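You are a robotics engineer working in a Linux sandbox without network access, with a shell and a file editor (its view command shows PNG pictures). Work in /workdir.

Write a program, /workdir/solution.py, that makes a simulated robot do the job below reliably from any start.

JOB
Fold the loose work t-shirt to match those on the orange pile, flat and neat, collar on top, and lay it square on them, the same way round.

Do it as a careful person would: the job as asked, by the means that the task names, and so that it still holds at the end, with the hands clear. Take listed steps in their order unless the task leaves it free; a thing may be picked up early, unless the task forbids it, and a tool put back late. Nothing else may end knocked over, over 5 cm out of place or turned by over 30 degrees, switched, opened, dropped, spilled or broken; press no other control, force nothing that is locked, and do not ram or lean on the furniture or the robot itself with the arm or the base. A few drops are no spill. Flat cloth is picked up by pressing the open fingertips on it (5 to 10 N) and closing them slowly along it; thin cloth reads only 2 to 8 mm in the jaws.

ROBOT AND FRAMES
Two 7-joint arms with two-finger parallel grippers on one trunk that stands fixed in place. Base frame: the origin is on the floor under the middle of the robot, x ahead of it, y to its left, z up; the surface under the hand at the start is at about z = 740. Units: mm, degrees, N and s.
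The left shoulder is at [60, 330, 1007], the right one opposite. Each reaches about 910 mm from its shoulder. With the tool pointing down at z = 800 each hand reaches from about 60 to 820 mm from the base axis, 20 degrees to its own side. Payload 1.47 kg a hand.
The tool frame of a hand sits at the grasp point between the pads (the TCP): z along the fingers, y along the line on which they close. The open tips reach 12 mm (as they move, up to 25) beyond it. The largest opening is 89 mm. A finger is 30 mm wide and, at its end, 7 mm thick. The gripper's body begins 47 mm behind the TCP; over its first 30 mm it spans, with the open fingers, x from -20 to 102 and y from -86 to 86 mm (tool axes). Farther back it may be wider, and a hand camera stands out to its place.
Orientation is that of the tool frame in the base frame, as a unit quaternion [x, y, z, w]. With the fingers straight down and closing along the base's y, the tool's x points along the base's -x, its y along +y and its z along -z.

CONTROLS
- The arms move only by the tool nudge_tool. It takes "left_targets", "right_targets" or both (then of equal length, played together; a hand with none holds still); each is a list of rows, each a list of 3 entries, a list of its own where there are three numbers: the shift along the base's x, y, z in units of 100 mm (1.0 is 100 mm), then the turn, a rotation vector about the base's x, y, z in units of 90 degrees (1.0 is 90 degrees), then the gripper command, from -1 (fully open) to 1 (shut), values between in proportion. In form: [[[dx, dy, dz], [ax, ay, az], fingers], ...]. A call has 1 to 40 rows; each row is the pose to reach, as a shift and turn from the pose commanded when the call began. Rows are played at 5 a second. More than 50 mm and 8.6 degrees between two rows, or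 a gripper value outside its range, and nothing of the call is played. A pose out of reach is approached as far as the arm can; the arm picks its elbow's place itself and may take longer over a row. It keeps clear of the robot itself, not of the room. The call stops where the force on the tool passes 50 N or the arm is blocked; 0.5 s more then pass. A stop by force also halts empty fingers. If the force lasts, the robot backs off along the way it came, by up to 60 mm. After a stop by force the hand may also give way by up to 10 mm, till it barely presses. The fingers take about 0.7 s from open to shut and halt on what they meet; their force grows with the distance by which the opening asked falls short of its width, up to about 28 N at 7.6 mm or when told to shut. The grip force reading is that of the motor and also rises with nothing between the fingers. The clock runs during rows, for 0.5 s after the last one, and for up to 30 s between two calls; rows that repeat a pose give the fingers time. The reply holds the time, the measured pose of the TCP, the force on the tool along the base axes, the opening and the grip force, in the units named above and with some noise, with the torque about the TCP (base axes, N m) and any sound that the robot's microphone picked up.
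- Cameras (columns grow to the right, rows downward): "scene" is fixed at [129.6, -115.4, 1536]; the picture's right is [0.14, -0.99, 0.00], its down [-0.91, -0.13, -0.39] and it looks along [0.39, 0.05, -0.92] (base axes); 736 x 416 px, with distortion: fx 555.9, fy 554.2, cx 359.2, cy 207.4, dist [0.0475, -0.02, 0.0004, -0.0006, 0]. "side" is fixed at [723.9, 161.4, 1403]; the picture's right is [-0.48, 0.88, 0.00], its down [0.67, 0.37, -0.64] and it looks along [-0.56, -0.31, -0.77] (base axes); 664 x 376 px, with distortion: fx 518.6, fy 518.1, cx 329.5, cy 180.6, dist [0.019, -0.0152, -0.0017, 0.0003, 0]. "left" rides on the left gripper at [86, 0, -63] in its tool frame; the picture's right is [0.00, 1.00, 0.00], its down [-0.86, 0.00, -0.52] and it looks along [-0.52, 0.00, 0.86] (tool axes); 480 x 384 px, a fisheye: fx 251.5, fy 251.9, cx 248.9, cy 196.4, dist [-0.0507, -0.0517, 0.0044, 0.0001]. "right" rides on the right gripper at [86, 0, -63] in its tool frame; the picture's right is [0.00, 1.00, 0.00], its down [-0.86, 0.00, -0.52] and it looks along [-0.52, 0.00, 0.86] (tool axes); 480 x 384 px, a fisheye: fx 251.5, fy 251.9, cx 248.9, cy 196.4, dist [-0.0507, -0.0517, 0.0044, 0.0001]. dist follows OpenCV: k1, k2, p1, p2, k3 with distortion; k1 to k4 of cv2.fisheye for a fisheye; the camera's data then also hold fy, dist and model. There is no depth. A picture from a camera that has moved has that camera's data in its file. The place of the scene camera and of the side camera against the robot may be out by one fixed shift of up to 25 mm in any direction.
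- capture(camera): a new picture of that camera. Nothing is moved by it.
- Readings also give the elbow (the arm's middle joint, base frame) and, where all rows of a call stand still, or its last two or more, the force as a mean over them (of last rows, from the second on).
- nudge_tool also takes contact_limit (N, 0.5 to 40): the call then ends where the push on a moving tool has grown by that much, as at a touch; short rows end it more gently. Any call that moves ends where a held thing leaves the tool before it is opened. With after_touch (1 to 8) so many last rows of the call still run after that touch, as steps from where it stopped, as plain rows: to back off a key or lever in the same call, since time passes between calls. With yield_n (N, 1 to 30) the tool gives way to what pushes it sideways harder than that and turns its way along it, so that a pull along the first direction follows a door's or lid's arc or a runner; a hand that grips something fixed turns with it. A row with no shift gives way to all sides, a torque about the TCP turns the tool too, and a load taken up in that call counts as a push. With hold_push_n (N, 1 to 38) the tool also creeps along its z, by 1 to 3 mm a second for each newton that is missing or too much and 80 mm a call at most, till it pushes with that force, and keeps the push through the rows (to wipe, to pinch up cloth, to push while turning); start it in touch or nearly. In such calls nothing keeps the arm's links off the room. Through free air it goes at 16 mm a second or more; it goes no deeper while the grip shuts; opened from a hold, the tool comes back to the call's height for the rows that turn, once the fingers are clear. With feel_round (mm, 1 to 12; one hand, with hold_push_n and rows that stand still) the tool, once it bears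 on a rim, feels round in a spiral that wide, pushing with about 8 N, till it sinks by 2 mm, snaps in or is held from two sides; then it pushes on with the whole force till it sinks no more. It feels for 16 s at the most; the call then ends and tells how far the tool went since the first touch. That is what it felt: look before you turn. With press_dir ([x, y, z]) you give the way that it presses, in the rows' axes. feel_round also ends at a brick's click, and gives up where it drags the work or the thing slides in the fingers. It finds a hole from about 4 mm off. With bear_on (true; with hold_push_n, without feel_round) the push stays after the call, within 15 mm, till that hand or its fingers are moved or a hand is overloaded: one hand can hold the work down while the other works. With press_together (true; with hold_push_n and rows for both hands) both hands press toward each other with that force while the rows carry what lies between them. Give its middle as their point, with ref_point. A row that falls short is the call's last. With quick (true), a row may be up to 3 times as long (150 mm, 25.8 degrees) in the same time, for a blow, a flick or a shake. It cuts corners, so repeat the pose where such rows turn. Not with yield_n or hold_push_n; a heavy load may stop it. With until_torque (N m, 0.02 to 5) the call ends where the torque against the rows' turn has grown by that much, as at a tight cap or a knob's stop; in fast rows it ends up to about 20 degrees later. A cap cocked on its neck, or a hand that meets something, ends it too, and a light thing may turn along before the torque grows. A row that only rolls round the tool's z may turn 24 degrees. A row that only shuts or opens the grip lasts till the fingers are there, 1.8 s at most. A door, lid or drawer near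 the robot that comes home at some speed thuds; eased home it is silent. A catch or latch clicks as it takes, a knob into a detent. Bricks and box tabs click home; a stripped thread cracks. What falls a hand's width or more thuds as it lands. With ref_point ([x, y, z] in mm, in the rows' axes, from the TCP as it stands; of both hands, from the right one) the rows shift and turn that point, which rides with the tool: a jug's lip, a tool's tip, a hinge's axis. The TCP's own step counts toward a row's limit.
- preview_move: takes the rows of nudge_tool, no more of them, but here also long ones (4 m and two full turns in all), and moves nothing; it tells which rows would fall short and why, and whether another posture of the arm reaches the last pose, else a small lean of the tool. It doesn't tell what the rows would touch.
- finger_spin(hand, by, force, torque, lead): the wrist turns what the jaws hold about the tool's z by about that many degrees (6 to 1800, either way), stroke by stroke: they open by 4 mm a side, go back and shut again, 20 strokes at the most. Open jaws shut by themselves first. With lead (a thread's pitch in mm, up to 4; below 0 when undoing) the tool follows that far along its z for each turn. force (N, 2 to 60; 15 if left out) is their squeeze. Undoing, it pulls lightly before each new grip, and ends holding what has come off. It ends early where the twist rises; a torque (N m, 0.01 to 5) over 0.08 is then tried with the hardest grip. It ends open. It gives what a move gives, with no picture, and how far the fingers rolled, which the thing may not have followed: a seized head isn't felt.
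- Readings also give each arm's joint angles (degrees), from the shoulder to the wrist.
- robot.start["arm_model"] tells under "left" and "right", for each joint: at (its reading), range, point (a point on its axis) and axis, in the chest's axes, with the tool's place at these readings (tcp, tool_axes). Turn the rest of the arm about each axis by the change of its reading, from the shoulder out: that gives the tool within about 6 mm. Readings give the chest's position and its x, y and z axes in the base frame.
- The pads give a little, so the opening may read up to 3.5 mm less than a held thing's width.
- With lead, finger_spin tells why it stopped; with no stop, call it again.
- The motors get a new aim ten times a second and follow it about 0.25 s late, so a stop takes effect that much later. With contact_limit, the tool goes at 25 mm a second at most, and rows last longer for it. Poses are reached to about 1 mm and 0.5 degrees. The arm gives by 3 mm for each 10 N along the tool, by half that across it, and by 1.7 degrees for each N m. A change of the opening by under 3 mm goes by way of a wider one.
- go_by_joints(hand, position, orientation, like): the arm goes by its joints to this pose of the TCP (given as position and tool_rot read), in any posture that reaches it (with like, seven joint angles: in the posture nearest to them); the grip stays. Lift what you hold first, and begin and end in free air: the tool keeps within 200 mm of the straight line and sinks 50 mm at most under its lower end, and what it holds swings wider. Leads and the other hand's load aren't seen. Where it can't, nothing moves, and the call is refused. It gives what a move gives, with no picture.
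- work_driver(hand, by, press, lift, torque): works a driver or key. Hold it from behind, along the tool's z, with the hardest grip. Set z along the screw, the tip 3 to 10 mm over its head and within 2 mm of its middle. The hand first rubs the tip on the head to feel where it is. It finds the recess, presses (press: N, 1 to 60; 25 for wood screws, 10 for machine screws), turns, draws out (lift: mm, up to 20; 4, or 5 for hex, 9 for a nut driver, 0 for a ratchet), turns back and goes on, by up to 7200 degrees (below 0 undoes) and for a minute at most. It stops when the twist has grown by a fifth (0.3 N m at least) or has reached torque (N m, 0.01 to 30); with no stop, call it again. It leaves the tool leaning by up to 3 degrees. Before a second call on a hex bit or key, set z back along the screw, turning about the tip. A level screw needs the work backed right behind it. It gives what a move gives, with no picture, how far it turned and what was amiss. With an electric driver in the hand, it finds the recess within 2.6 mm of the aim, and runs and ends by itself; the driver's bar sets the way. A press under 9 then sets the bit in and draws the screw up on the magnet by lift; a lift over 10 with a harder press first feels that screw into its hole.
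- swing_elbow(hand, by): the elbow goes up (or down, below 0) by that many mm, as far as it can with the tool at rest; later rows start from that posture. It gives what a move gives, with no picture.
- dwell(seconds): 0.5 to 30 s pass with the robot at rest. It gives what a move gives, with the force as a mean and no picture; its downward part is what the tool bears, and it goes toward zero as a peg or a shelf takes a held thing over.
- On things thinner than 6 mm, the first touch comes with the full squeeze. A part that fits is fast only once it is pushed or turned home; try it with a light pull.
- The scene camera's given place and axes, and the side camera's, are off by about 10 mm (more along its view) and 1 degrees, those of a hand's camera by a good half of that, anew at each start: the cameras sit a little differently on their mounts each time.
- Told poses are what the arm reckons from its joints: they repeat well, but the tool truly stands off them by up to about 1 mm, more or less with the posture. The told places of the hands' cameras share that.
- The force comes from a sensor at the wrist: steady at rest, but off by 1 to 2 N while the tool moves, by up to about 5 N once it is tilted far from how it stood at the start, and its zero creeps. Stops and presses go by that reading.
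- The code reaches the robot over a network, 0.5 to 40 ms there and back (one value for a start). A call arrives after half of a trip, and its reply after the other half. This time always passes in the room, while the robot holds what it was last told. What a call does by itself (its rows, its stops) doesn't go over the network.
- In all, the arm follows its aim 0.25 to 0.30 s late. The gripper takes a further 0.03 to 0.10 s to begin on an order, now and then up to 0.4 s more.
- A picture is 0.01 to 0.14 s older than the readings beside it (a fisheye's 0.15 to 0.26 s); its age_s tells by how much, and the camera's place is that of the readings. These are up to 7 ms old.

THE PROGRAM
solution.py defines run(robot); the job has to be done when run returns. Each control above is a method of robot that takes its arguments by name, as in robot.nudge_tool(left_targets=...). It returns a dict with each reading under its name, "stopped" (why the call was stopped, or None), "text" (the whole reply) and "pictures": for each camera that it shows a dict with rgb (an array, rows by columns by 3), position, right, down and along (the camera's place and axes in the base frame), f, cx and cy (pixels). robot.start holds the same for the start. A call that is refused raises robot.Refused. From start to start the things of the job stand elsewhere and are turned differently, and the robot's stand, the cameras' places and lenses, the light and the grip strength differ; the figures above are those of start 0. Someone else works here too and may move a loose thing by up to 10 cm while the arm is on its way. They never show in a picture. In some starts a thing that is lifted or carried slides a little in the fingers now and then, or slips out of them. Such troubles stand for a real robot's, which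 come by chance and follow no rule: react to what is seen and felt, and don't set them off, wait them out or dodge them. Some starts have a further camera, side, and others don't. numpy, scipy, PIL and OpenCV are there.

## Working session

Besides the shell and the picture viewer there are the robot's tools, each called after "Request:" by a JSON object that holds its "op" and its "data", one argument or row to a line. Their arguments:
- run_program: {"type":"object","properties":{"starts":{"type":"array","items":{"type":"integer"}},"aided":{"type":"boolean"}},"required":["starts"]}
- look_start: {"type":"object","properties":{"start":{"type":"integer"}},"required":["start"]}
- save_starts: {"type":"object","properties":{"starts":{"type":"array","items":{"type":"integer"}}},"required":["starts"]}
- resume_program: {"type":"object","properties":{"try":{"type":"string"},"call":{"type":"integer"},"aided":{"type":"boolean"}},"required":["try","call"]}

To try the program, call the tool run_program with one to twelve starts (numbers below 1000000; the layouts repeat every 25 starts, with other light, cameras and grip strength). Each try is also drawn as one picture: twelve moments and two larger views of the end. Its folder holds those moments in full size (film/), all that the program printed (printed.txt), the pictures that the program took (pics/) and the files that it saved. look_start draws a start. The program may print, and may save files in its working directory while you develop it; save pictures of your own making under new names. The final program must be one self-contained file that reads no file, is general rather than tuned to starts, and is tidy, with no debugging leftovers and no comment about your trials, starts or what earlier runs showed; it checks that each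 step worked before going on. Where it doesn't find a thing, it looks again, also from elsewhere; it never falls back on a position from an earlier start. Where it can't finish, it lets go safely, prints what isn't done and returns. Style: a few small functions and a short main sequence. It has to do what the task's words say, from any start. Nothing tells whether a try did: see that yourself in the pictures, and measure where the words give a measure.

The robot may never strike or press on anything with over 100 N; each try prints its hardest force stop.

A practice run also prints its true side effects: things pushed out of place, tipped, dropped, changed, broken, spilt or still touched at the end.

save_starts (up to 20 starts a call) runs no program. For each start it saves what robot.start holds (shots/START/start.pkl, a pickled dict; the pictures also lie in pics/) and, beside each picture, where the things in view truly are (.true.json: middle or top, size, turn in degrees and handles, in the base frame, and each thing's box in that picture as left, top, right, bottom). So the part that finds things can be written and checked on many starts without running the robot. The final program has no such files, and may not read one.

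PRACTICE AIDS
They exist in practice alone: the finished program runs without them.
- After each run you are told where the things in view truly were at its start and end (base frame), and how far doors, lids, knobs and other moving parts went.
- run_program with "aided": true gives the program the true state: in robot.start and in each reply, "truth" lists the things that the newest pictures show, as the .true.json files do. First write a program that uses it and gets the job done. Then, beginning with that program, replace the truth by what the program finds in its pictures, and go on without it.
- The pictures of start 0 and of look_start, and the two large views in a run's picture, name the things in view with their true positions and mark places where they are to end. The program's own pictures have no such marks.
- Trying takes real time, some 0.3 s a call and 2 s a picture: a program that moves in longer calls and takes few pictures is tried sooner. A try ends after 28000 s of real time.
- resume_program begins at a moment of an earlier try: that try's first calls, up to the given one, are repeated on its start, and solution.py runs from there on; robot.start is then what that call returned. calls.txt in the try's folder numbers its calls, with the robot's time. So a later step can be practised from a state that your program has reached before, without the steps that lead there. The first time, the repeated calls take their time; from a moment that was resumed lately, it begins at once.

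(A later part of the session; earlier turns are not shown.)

View /workdir/dev/sheet_scene.png

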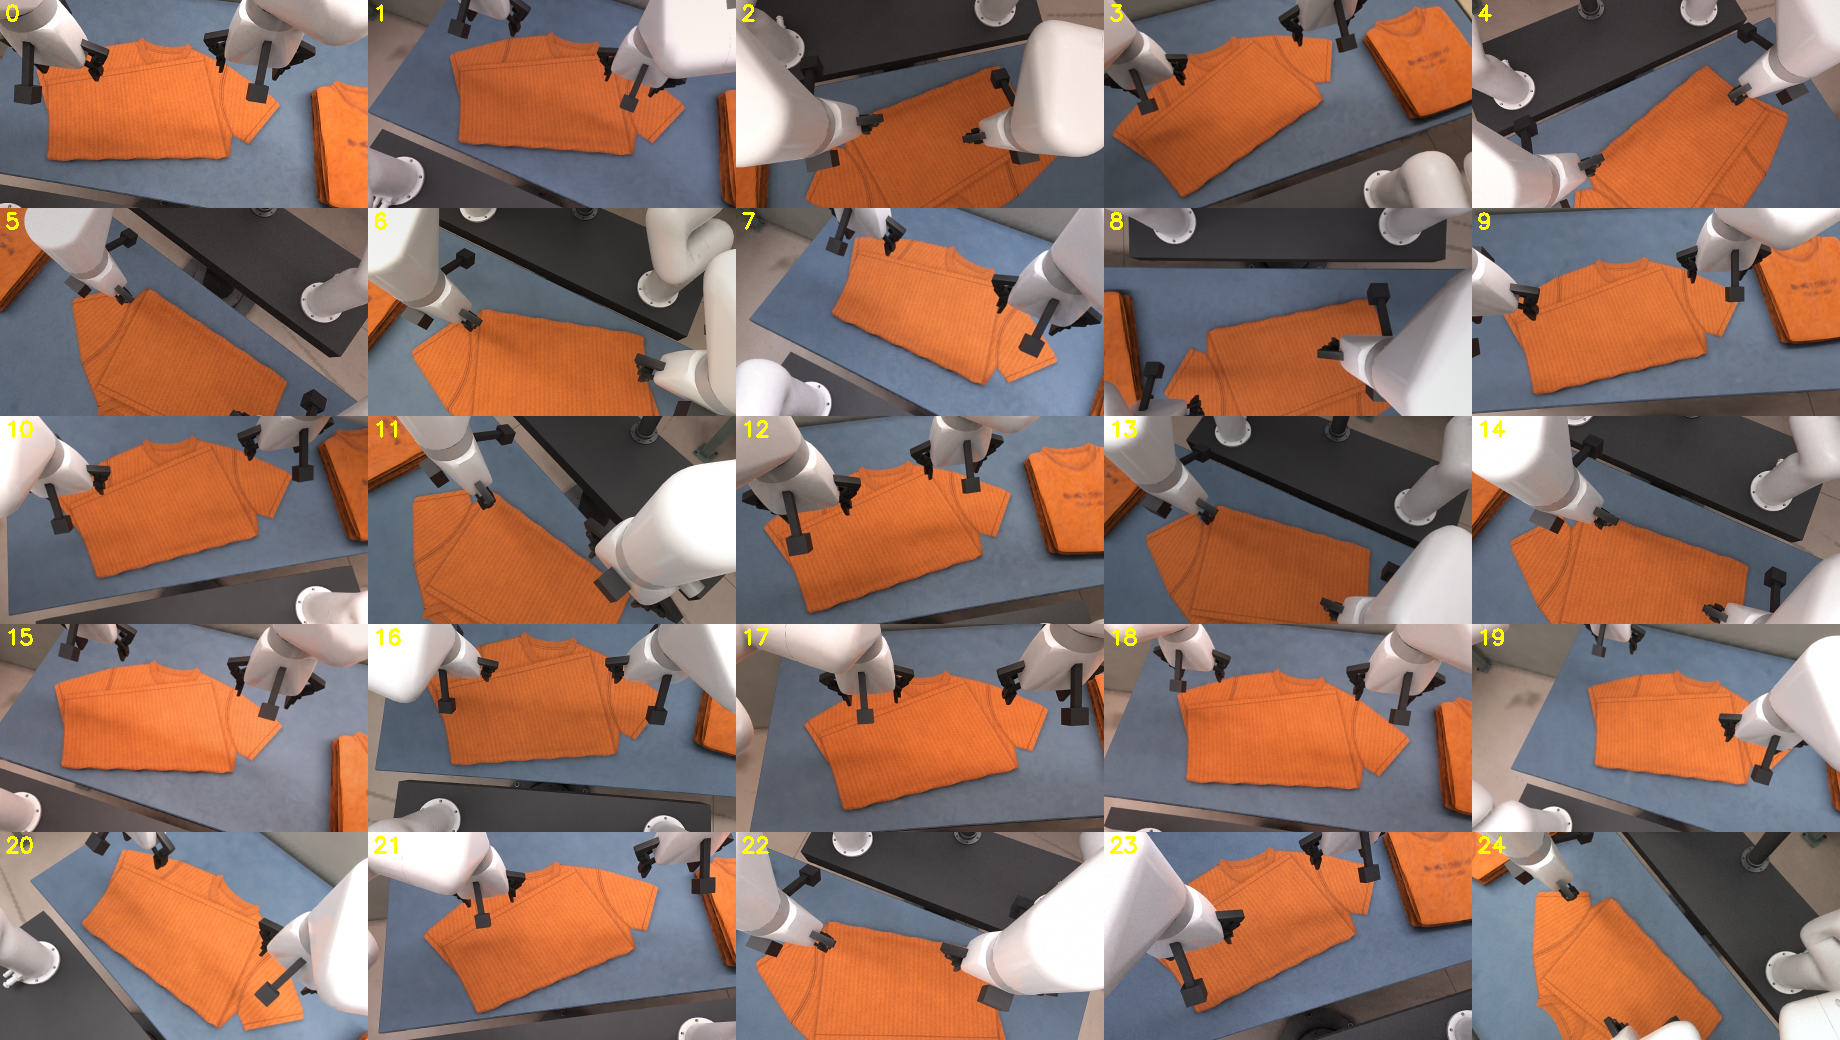

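View /workdir/dev/sheet_right.png

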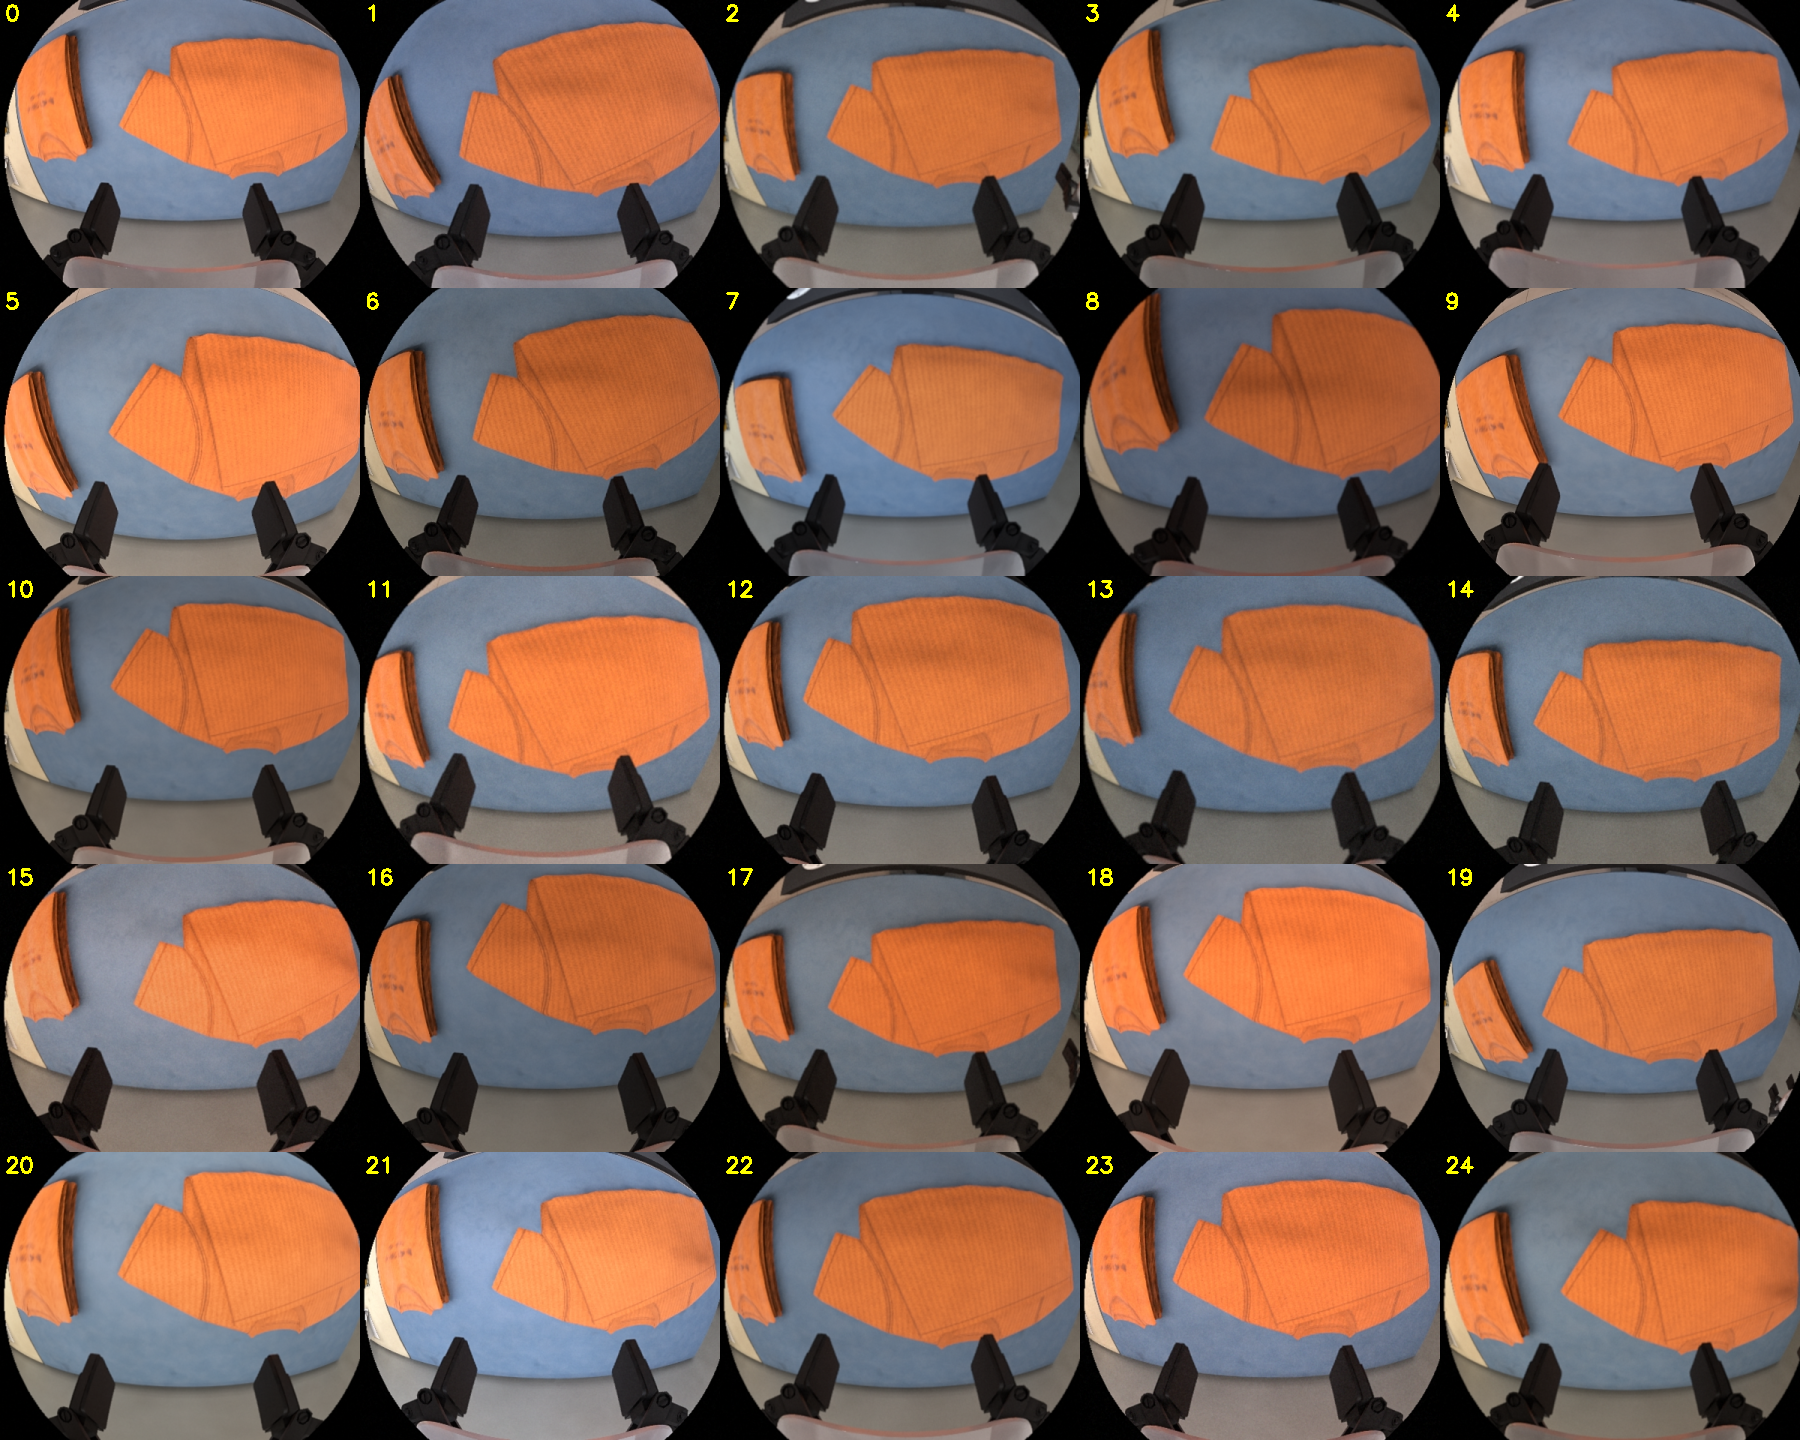

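```bash
cd /workdir; cat shots/8/pics/000_scene.true.json; echo; grep -l "folded" shots/*/pics/*.true.json; cat shots/20/pics/000_scene.true.json; python3 - <<'E'
import pickle
for i in range(25):
    s=pickle.load(open(f'shots/{i}/start.pkl','rb'))
    for c in ('scene','side'):
        p=s['pictures'][c]; print(i,c,p['position'],p['along'],p['f'],p['rgb'].shape,end=' | ')
    p=s['pictures']['left']; print(p['f'],p['rgb'].shape)
E
```

```text
{"time_s": 0.0, "things": [{"name": "loose work t-shirt", "centre": [496.0, 30.0, 744.0], "corners": [[280.0, 249.0, 741.0], [432.0, -287.0, 743.0], [588.0, -347.0, 741.0], [541.0, 394.0, 742.0]], "top_z": 758.0, "own_corners": [[505.0, 343.0, 747.0], [689.0, -115.0, 746.0], [588.0, -347.0, 741.0], [561.0, 376.0, 741.0]], "lies_open": 0.64, "neck": [706.0, 20.0, 742.0], "box": [119, 181, 576, 420]}, {"name": "folded orange t-shirt", "centre": [456.0, -574.0, 789.0], "size": [286.0, 372.0, 20.0], "yaw": -83.0, "tilt": 0, "foot_top_z": [779.0, 799.0], "box": [-21, 167, 68, 398]}, {"name": "folded orange t-shirt", "centre": [465.0, -573.0, 769.0], "size": [286.0, 372.0, 20.0], "yaw": -82.0, "tilt": 0, "foot_top_z": [756.0, 781.0], "box": [-11, 166, 73, 386]}, {"name": "folded orange t-shirt", "centre": [470.0, -565.0, 749.0], "size": [286.0, 372.0, 20.0], "yaw": -84.0, "tilt": 0, "foot_top_z": [736.0, 762.0], "box": [35, 173, 80, 385]}]}
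shots/20/pics/000_left.true.json
shots/20/pics/000_right.true.json
shots/20/pics/000_scene.true.json
shots/20/pics/000_side.true.json
shots/8/pics/000_left.true.json
shots/8/pics/000_right.true.json
shots/8/pics/000_scene.true.json
shots/8/pics/000_side.true.json
{"time_s": 0.0, "things": [{"name": "loose work t-shirt", "centre": [433.0, 116.0, 744.0], "corners": [[223.0, 341.0, 741.0], [359.0, -198.0, 743.0], [513.0, -263.0, 741.0], [488.0, 479.0, 742.0]], "top_z": 758.0, "own_corners": [[451.0, 429.0, 747.0], [621.0, -35.0, 746.0], [513.0, -263.0, 741.0], [508.0, 461.0, 741.0]], "lies_open": 0.64, "neck": [642.0, 100.0, 742.0], "box": [163, 34, 607, 398]}, {"name": "folded orange t-shirt", "centre": [423.0, -520.0, 789.0], "size": [286.0, 372.0, 20.0], "yaw": -98.0, "tilt": 0, "foot_top_z": [779.0, 799.0], "box": [722, 406, 739, 422]}]}0 scene [ 129.6 -115.4 1536. ] [ 0.3889  0.0542 -0.9197] 555.9 (416, 736, 3) | 0 side [ 723.9  161.4 1403. ] [-0.5621 -0.3086 -0.7674] 518.6 (376, 664, 3) | 251.5 (384, 480, 3)
1 scene [ 143.7  -71.  1532. ] [ 0.3446  0.1478 -0.927 ] 555.9 (416, 736, 3) | 1 side [ 620.2 -387.4 1326.6] [-0.4263  0.6593 -0.6194] 518.6 (376, 664, 3) | 251.5 (384, 480, 3)
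2 scene [ 401.3    6.  1549.7] [-0.1331  0.0251 -0.9908] 555.9 (416, 736, 3) | 2 side [ 537.5 -493.7 1221.5] [-0.3349  0.8197 -0.4646] 518.6 (376, 664, 3) | 251.5 (384, 480, 3)
3 scene [ 110.3  -35.5 1543.8] [ 0.3625 -0.1198 -0.9242] 555.9 (416, 736, 3) | 3 side [ 708.3 -285.4 1414.3] [-0.5522  0.3922 -0.7357] 518.6 (376, 664, 3) | 251.5 (384, 480, 3)
4 scene [ 465.9  -54.4 1590.5] [-0.2147  0.1051 -0.971 ] 555.9 (416, 736, 3) | 4 side [ 728.2  428.2 1287.2] [-0.5292 -0.6481 -0.5476] 518.6 (376, 664, 3) | 251.5 (384, 480, 3)
5 scene [ 498.6  134.5 1588.3] [-0.1667 -0.1367 -0.9765] 555.9 (416, 736, 3) | 5 side [ 637.3 -402.7 1308.3] [-0.3995  0.7069 -0.5837] 518.6 (376, 664, 3) | 251.5 (384, 480, 3)
6 scene [ 520.3  172.5 1574.7] [-0.2761 -0.1402 -0.9509] 555.9 (416, 736, 3) | 6 side [  27.1  526.6 1386.8] [ 0.5325 -0.5877 -0.6091] 518.6 (376, 664, 3) | 251.5 (384, 480, 3)
7 scene [ 117.9   53.6 1520.2] [ 0.3623  0.1767 -0.9152] 555.9 (416, 736, 3) | 7 side [ 729.6  357.4 1382.6] [-0.5718 -0.3807 -0.7267] 508.4 (376, 664, 3) | 251.5 (384, 480, 3)
8 scene [ 312.1    3.7 1576.4] [ 0.0334  0.0156 -0.9993] 555.9 (416, 736, 3) | 8 side [ 249.1 -616.8 1251.9] [ 0.2177  0.8797 -0.4227] 518.6 (376, 664, 3) | 251.5 (384, 480, 3)
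9 scene [ 143.6   15.8 1543.8] [ 0.4204 -0.0291 -0.9069] 555.9 (416, 736, 3) | 9 side [ 701.7  539.8 1280.4] [-0.4855 -0.6756 -0.5548] 518.6 (376, 664, 3) | 251.5 (384, 480, 3)
10 scene [ 195.4   32.3 1585.8] [ 0.2395 -0.0426 -0.97  ] 555.9 (416, 736, 3) | 10 side [ 703.4 -278.4 1400. ] [-0.5235  0.4682 -0.7118] 518.6 (376, 664, 3) | 251.5 (384, 480, 3)
11 scene [ 513.4  235.7 1524.4] [-0.2065 -0.2507 -0.9458] 555.9 (416, 736, 3) | 11 side [ 496.8 -342.  1339.1] [-0.1957  0.7243 -0.6611] 518.6 (376, 664, 3) | 251.5 (384, 480, 3)
12 scene [ 121.2   -9.6 1513.6] [ 0.388  -0.0643 -0.9194] 555.9 (416, 736, 3) | 12 side [ 722.8  266.6 1328.7] [-0.5486 -0.4388 -0.7117] 518.6 (376, 664, 3) | 251.5 (384, 480, 3)
13 scene [ 541.3  106.7 1562. ] [-0.3183 -0.1556 -0.9351] 555.9 (416, 736, 3) | 13 side [  49.3 -300.1 1423.2] [ 0.5609  0.4845 -0.6713] 518.6 (376, 664, 3) | 251.5 (384, 480, 3)
14 scene [ 456.6   97.8 1546.4] [-0.1964 -0.0888 -0.9765] 555.9 (416, 736, 3) | 14 side [ 336.3  633.4 1281.8] [ 0.0201 -0.8504 -0.5258] 518.6 (376, 664, 3) | 251.5 (384, 480, 3)
15 scene [  98.7 -118.5 1531. ] [ 0.4407  0.1349 -0.8875] 555.9 (416, 736, 3) | 15 side [ 747.5  241.8 1362.8] [-0.5769 -0.4088 -0.7071] 518.6 (376, 664, 3) | 251.5 (384, 480, 3)
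16 scene [ 280.2   16.6 1582.1] [ 0.0945  0.0084 -0.9955] 555.9 (416, 736, 3) | 16 side [ 687.2  532.7 1726.6] [-0.3115 -0.5191 -0.796 ] 518.6 (376, 664, 3) | 251.5 (384, 480, 3)
17 scene [ 114.1   96.4 1515.4] [ 0.4175 -0.0373 -0.9079] 555.9 (416, 736, 3) | 17 side [ 527.6 -465.7 1265. ] [-0.3207  0.7795 -0.538 ] 518.6 (376, 664, 3) | 251.5 (384, 480, 3)
18 scene [ 104.5  -40.2 1547.6] [ 0.404   0.0482 -0.9135] 555.9 (416, 736, 3) | 18 side [ 753.8   64.1 1450.2] [-0.6182 -0.0817 -0.7817] 518.6 (376, 664, 3) | 251.5 (384, 480, 3)
19 scene [ 168.9   30.1 1574.4] [ 0.3362  0.1001 -0.9365] 515.2 (416, 736, 3) | 19 side [ 284.7 -497.3 1294.4] [ 0.0942  0.8402 -0.534 ] 518.6 (376, 664, 3) | 251.5 (384, 480, 3)
20 scene [ 189.7 -106.2 1540.2] [ 0.2557  0.2776 -0.9261] 555.9 (416, 736, 3) | 20 side [ 739.   240.  1377.8] [-0.5935 -0.3477 -0.7258] 518.6 (376, 664, 3) | 251.5 (384, 480, 3)
21 scene [ 147.6   35.3 1558.7] [ 0.3306 -0.0373 -0.943 ] 555.9 (416, 736, 3) | 21 side [ 705.6 -195.3 1435.9] [-0.5743  0.3038 -0.7602] 518.6 (376, 664, 3) | 251.5 (384, 480, 3)
22 scene [ 455.3   17.4 1550.9] [-0.2147 -0.087  -0.9728] 555.9 (416, 736, 3) | 22 side [ 664.4 -458.3 1268.1] [-0.4772  0.7051 -0.5245] 518.6 (376, 664, 3) | 251.5 (384, 480, 3)
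23 scene [ 242.2  123.1 1535.4] [ 0.271  -0.0806 -0.9592] 555.9 (416, 736, 3) | 23 side [ 768.3  -60.3 1410.6] [-0.5791  0.2478 -0.7767] 518.6 (376, 664, 3) | 251.5 (384, 480, 3)
24 scene [ 410.3  104.2 1571.8] [-0.1092 -0.1402 -0.9841] 555.9 (416, 736, 3) | 24 side [ 619.5 -432.8 1345.3] [-0.3555  0.6908 -0.6297] 518.6 (376, 664, 3) | 251.5 (384, 480, 3)
```

```bash
cd /workdir; cat > dev/lib0.py <<'E'
import pickle
import numpy as np
import cv2
from scipy.spatial.transform import Rotation as Rot

HANDS = ("left", "right")
DOWN = Rot.from_quat([0, 1, 0, 0])


def tool(yaw=0.0, pitch=0.0, roll=0.0):
    return Rot.from_euler("z", yaw, degrees=True) * Rot.from_euler("y", pitch, degrees=True) * Rot.from_euler("x", roll, degrees=True) * DOWN


class Arms:
    def __init__(self, robot):
        self.robot = robot
        self.last = robot.start
        self.grip = {h: (-1.0 if robot.start[h + "_gripper_width"] > 80 else 1.0 if robot.start[h + "_gripper_width"] < 12 else 1 - robot.start[h + "_gripper_width"] / 44.5) for h in HANDS}

    def pos(self, h):
        return np.array(self.last[h + "_position"], float)

    def rot(self, h):
        return Rot.from_quat(self.last[h + "_tool_rot"])

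    def play(self, paths, **kw):
        """paths: hand -> list of (pos, rot, grip), one per row."""
        n = max(len(p) for p in paths.values())
        for a in range(0, n, 40):
            args = {}
            for h, path in paths.items():
                p0, r0 = self.pos(h), self.rot(h)
                part = [path[min(i, len(path) - 1)] for i in range(a, min(n, a + 40))]
                args[h + "_targets"] = [[((p - p0) / 100).tolist(), ((r * r0.inv()).as_rotvec(degrees=True) / 90).tolist(), float(g)] for p, r, g in part]
                self.grip[h] = part[-1][2]
            self.last = self.robot.nudge_tool(**args, **kw)
            if self.last["stopped"]:
                print("stopped:", self.last["stopped"])
                break
        return self.last

    def go(self, step=40.0, **goals):
        kw = {k: goals.pop(k) for k in list(goals) if k not in HANDS}
        ways = {h: (g if isinstance(g, list) else [g]) for h, g in goals.items()}
        cur = {h: (self.pos(h), self.rot(h), self.grip[h]) for h in ways}
        paths = {h: [] for h in ways}
        for k in range(max(len(w) for w in ways.values())):
            nxt = {}
            for h, w in ways.items():
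                g = tuple(w[min(k, len(w) - 1)]) + (None, None)
                nxt[h] = (np.array(g[0], float), cur[h][1] if g[1] is None else g[1], cur[h][2] if g[2] is None else g[2])
            n = max(1, *[int(np.ceil(max(np.linalg.norm(nxt[h][0] - cur[h][0]) / step, np.degrees((nxt[h][1] * cur[h][1].inv()).magnitude()) / 7.5))) for h in ways])
            for h in ways:
                turn = (nxt[h][1] * cur[h][1].inv()).as_rotvec()
                for i in range(1, n + 1):
                    t = i / n
                    paths[h].append((cur[h][0] + t * (nxt[h][0] - cur[h][0]), Rot.from_rotvec(t * turn) * cur[h][1], cur[h][2] + t * (nxt[h][2] - cur[h][2])))
            cur = nxt
        return self.play(paths, **kw)

    def shot(self, cam):
        r = self.robot.capture(camera=cam)
        return r["pictures"][cam]


def project(pic, pts):
    d = np.asarray(pts, float) - pic["position"]
    x, y, z = d @ pic["right"], d @ pic["down"], d @ pic["along"]
    k = pic["dist"]
    if pic["model"] == "fisheye":
        r = np.hypot(x, y) + 1e-9
        t = np.arctan2(r, z)
        s = t * (1 + k[0] * t**2 + k[1] * t**4 + k[2] * t**6 + k[3] * t**8) / r
        u, v, ok = x * s, y * s, t < 1.12
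    else:
        a, b = x / np.maximum(z, 1e-6), y / np.maximum(z, 1e-6)
        r2 = a * a + b * b
        s = 1 + k[0] * r2 + k[1] * r2**2 + k[4] * r2**3
        u = a * s + 2 * k[2] * a * b + k[3] * (r2 + 2 * a * a)
        v = b * s + k[2] * (r2 + 2 * b * b) + 2 * k[3] * a * b
        ok = (z > 0) & (r2 < 1)
    return pic["f"] * u + pic["cx"], pic["fy"] * v + pic["cy"], ok


def ortho(pic, z=742, res=1.0, xr=(100, 950), yr=(-850, 700)):
    xs = np.arange(xr[1], xr[0], -res); ys = np.arange(yr[1], yr[0], -res)
    X, Y = np.meshgrid(xs, ys, indexing="ij")
    u, v, ok = project(pic, np.stack([X, Y, np.full_like(X, z)], -1))
    u[~ok] = -10
    return cv2.remap(np.ascontiguousarray(pic["rgb"]), u.astype(np.float32), v.astype(np.float32), cv2.INTER_CUBIC)
E
cat dev/lib0.py > solution.py; cat >> solution.py <<'E'

def run(robot):
    A = Arms(robot)
    pics = []
    print(robot.start.get("truth"))
    r = A.go(left=([400, 250, 1150], tool(0, -25)), right=([400, -250, 1150], tool(0, -25)))
    print(r["text"], r.keys(), r["pictures"].keys())
    pics += [A.shot("left"), A.shot("right")]
    r = A.go(left=([500, 250, 950], tool(0, -30)), right=([500, -150, 950], tool(0, -30)))
    print(r["text"])
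    pics += [A.shot("left"), A.shot("right")]
    r = A.go(left=([450, 450, 1150], tool(0, -30)), right=([500, -550, 1050], tool(0, -30)))
    print(r["text"])
    pics += [A.shot("left"), A.shot("right"), A.shot("scene")]
    r = A.go(right=([500, -550, 900], tool(0, -30)))
    print(r["text"])
    pics += [A.shot("right")]
    pickle.dump(pics, open("pics.pkl", "wb"))
E
```

```text
(no output)
```

Request:
{"op": "run_program", "data": {
  "starts": [0],
  "aided": true
}}

```text
start 0: the program ran to its end; ended at 8 s after 12 calls; force stops 0; side effects: none; picture: runs/004_start0/film.png
truly, at the start (base frame, mm): loose work t-shirt middle [455.0, 51.0, 744.0], its own corners (two of the hem, then the upper outer ends) [[474.0, 364.0, 747.0], [642.0, -100.0, 746.0], [534.0, -328.0, 741.0], [531.0, 395.0, 741.0]], the middle of its top edge [664.0, 34.0, 742.0], 64% lying open
truly, at the end (base frame, mm): loose work t-shirt middle [455.0, 51.0, 744.0], its own corners (two of the hem, then the upper outer ends) [[474.0, 364.0, 747.0], [642.0, -100.0, 746.0], [534.0, -328.0, 741.0], [531.0, 395.0, 741.0]], the middle of its top edge [664.0, 34.0, 742.0], 64% lying open; folded orange t-shirt middle [428.0, -577.0, 789.0], turned -87.0 degrees; folded orange t-shirt middle [437.0, -577.0, 769.0], turned -86.0 degrees; folded orange t-shirt middle [442.0, -574.0, 749.0], turned -88.0 degrees

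clock: 3.7
left_position: [499.8, 250.9, 950.1]
left_tool_rot: [-0.003, 0.966, 0.002, 0.259]
left_contact_force: [0.9, 0.4, 0.9]
left_moment: [-0.07, 0.19, -0.03]
left_gripper_width: 88.8
left_finger_force: 0.0
left_joint angles: [48.6, -23.1, -38.5, 148.2, -45.6, 26.6, -133.8]
left_elbow: [34.0, 409.1, 1293.2]
right_position: [500.2, -149.5, 950.1]
right_tool_rot: [0.003, 0.966, 0.0, 0.26]
right_contact_force: [0.1, -0.1, 0.0]
right_moment: [0.0, 0.03, 0.01]
right_gripper_width: 88.8
right_finger_force: 0.1
right_joint angles: [78.2, -18.8, -51.7, 140.3, -53.2, 34.0, -114.4]
right_elbow: [87.0, -401.0, 1295.1]
left joints allow a turn about the tool's z of: [60.0, -360.0]
right joints allow a turn about the tool's z of: [300.0, -70.0]
chest position: [-0.2, 0.3, 1006.9]
chest axes: [[1.0, 0.0, 0.0], [0.0, 1.0, 0.0], [0.0, 0.0, 1.0]]
clock: 6.5
left_position: [450.3, 449.8, 1149.9]
left_tool_rot: [0.003, 0.965, -0.002, 0.262]
left_contact_force: [0.8, 0.4, 0.7]
left_moment: [-0.06, 0.16, -0.03]
left_gripper_width: 88.8
left_finger_force: 0.0
left_joint angles: [42.9, -53.0, -39.7, 127.0, -37.1, 67.6, -167.6]
left_elbow: [-71.0, 497.1, 1216.1]
right_position: [499.8, -550.1, 1049.6]
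right_tool_rot: [-0.001, 0.966, 0.002, 0.258]
right_contact_force: [0.2, 0.2, 0.1]
right_moment: [-0.04, 0.04, -0.02]
right_gripper_width: 88.8
right_finger_force: 0.1
right_joint angles: [54.9, -57.8, -64.7, 125.7, -54.0, 59.3, -171.3]
right_elbow: [-37.0, -550.0, 1182.1]
left joints allow a turn about the tool's z of: [30.0, -360.0]
right joints allow a turn about the tool's z of: [360.0, -10.0]
chest position: [-0.2, 0.3, 1006.9]
chest axes: [[1.0, 0.0, 0.0], [0.0, 1.0, 0.0], [0.0, 0.0, 1.0]]
clock: 8.0
left_position: [450.0, 449.6, 1150.3]
left_tool_rot: [0.003, 0.965, -0.001, 0.262]
left_contact_force: [0.6, -0.1, 1.1]
left_moment: [-0.01, 0.16, 0.0]
left_gripper_width: 88.8
left_finger_force: 0.0
left_joint angles: [42.8, -52.9, -39.6, 127.0, -37.1, 67.6, -167.5]
left_elbow: [-71.0, 497.1, 1216.1]
right_position: [500.3, -549.8, 899.7]
right_tool_rot: [-0.001, 0.966, 0.002, 0.258]
right_contact_force: [0.0, 0.0, 0.0]
right_moment: [-0.01, 0.0, -0.01]
right_gripper_width: 88.8
right_finger_force: 0.1
right_joint angles: [58.1, -58.2, -86.3, 136.7, -72.9, 40.6, -164.0]
right_elbow: [-26.1, -567.1, 1163.9]
right joints allow a turn about the tool's z of: [360.0, -10.0]
chest position: [-0.2, 0.2, 1006.9]
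chest axes: [[1.0, 0.0, 0.0], [0.0, 1.0, 0.0001], [0.0, -0.0001, 1.0]]
```

```bash
cd /workdir; ls -R runs/004_start0 | head -60; cat runs/004_start0/calls.txt; head -c 3000 runs/004_start0/printed.txt; find . -name pics.pkl
```

```text
runs/004_start0:
calls.txt
film
film.png
pics
pics.pkl
printed.txt
solution.py

runs/004_start0/film:
00_0s.png
01_0s.png
02_7s.png
03_7s.png
04_7s.png
05_7s.png
06_7s.png
07_7s.png
08_7s.png
09_7s.png
10_8s.png
11_8s.png

runs/004_start0/pics:
000_left.json
000_left.png
000_right.json
000_right.png
000_scene.json
000_scene.png
000_side.json
000_side.png
002_left.json
002_left.png
003_right.json
003_right.png
005_left.json
005_left.png
006_right.json
006_right.png
009_left.json
009_left.png
010_right.json
010_right.png
011_scene.json
011_scene.png
013_right.json
013_right.png
1 1.4 s nudge_tool
2 1.4 s capture
3 1.5 s capture
4 3.7 s nudge_tool
5 3.7 s capture
6 3.7 s capture
7 6.5 s nudge_tool
8 6.5 s capture
9 6.6 s capture
10 6.6 s capture
11 8.0 s nudge_tool
12 8.1 s capture
[{'name': 'loose work t-shirt', 'centre': [455.0, 51.0, 744.0], 'corners': [[246.0, 277.0, 741.0], [380.0, -263.0, 743.0], [534.0, -328.0, 741.0], [511.0, 414.0, 742.0]], 'top_z': 758.0, 'own_corners': [[474.0, 364.0, 747.0], [642.0, -100.0, 746.0], [534.0, -328.0, 741.0], [531.0, 395.0, 741.0]], 'lies_open': 0.64, 'neck': [664.0, 34.0, 742.0]}]
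clock: 1.4
left_position: [400.1, 249.2, 1149.7]
left_tool_rot: [0.002, 0.977, 0.0, 0.215]
left_contact_force: [0.5, 0.1, 0.3]
left_moment: [-0.02, 0.1, -0.01]
left_gripper_width: 88.8
left_finger_force: 0.0
left_joint angles: [51.6, -46.7, -19.5, 129.9, -29.2, 75.1, -142.2]
left_elbow: [-38.1, 482.1, 1244.1]
right_position: [399.8, -250.8, 1150.1]
right_tool_rot: [-0.001, 0.977, -0.001, 0.215]
right_contact_force: [-0.1, -0.1, -0.4]
right_moment: [0.01, -0.02, 0.01]
right_gripper_width: 88.8
right_finger_force: 0.2
right_joint angles: [68.2, -51.9, -26.9, 128.5, -39.2, 82.4, -133.3]
right_elbow: [7.0, -525.9, 1224.9]
left joints allow a turn about the tool's z of: [60.0, -360.0]
right joints allow a turn about the tool's z of: [360.0, -60.0]
chest position: [-0.2, 0.2, 1006.9]
chest axes: [[1.0, 0.0, -0.0001], [0.0, 1.0, 0.0001], [0.0001, -0.0001, 1.0]] dict_keys(['stopped', 'text', 'clock', 'left_position', 'left_tool_rot', 'left_contact_force', 'left_moment', 'left_gripper_width', 'left_finger_force', 'left_joint angles', 'left_elbow', 'right_position', 'right_tool_rot', 'right_contact_force', 'right_moment', 'right_gripper_width', 'right_finger_force', 'right_joint angles', 'right_elbow', "left joints allow a turn about the tool's z of", "right joints allow a turn about the tool's z of", 'chest position', 'chest axes', 'truth', 'pictures']) dict_keys([])
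clock: 3.7
left_position: [499.8, 250.9, 950.1]
left_tool_rot: [-0.003, 0.966, 0.002, 0.259]
left_contact_force: [0.9, 0.4, 0.9]
left_moment: [-0.07, 0.19, -0.03]
left_gripper_width: 88.8
left_finger_force: 0.0
left_joint angles: [48.6, -23.1, -38.5, 148.2, -45.6, 26.6, -133.8]
left_elbow: [34.0, 409.1, 1293.2]
right_position: [500.2, -149.5, 950.1]
right_tool_rot: [0.003, 0.966, 0.0, 0.26]
right_contact_force: [0.1, -0.1, 0.0]
right_moment: [0.0, 0.03, 0.01]
right_gripper_width: 88.8
right_finger_force: 0.1
right_joint angles: [78.2, -18.8, -51.7, 140.3, -53.2, 34.0, -114.4]
right_elbow: [87.0, -401.0, 1295.1]
left joints allow a turn about the tool's z of: [60.0, -360.0]
right joints allow a turn about the tool's z of: [300.0, -70.0]
chest position: [-0.2, 0.3, 1006.9]
chest axes: [[1.0, 0.0, 0.0], [0.0, 1.0, 0.0], [0.0, 0.0, 1.0]]
clock: 6.5
left_position: [450.3, 449.8, 1149.9]
left_tool_rot: [0.003, 0.965, -0.002, 0.262]
left_contact_force: [0.8, 0.4, 0.7]
left_moment: [-0.06, 0.16, -0.03]
left_gripper_width: 88.8
left_finger_force: 0.0
left_joint angles: [42.9, -53.0, -39.7, 127.0, -37.1, 67.6, -167.6]
left_elbow: [-71.0, 497.1, 1216.1]
right_position: [499.8, -550.1, 1049.6]
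right_tool_rot: [-0.001, 0.966, 0.002, 0.258]
right_contact_force: [0../runs/004_start0/pics.pkl
```

View /workdir/runs/004_start0/film.png

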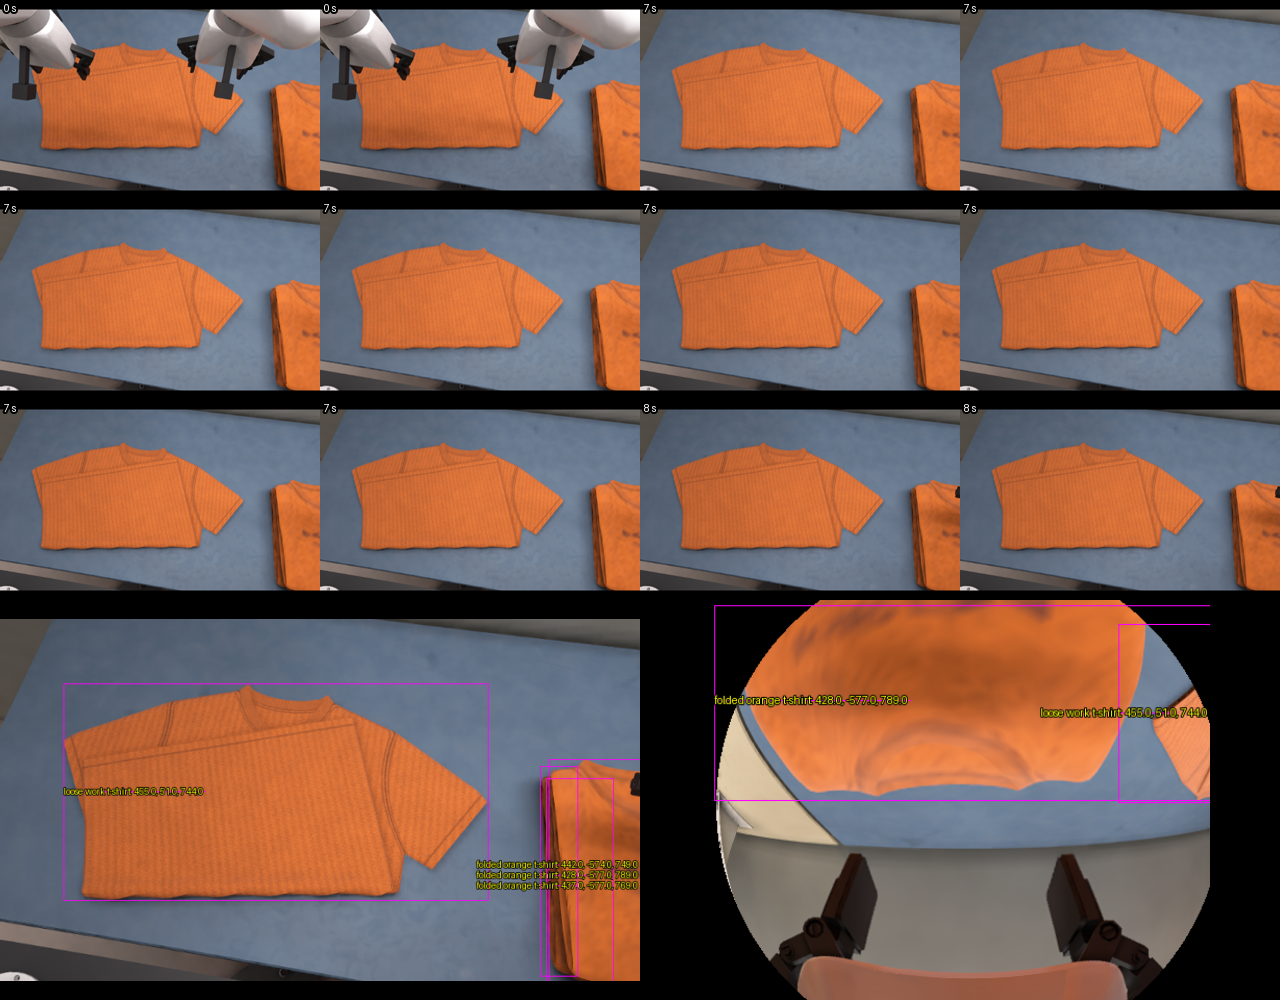

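```bash
cd /workdir; cat > dev/o1.py <<'E'
import sys; sys.path.insert(0,'dev')
from lib0 import *
pics=pickle.load(open('runs/004_start0/pics.pkl','rb'))
def grid(im,res,xr=(100,950),yr=(-850,700)):
    im=im.copy()
    for x in range(100,1000,100):
        r=int((xr[1]-x)/res); cv2.line(im,(0,r),(12,r),(255,255,0),1); cv2.putText(im,str(x),(14,r+4),0,0.4,(255,255,0),1)
    for y in range(-800,800,100):
        c=int((yr[1]-y)/res); cv2.line(im,(c,0),(c,12),(255,255,0),1); cv2.putText(im,str(y),(c-12,24),0,0.4,(255,255,0),1)
    return im
o=[grid(ortho(p,res=2),2) for p in pics]
cv2.imwrite('dev/o.png',np.vstack([np.hstack(o[i:i+2]) for i in (0,2,4,6)])[:,:,::-1])
cv2.imwrite('dev/o2.png',grid(ortho(pics[6],res=1),1)[:,:,::-1])
E
python3 dev/o1.py
```

```text
(no output)
```

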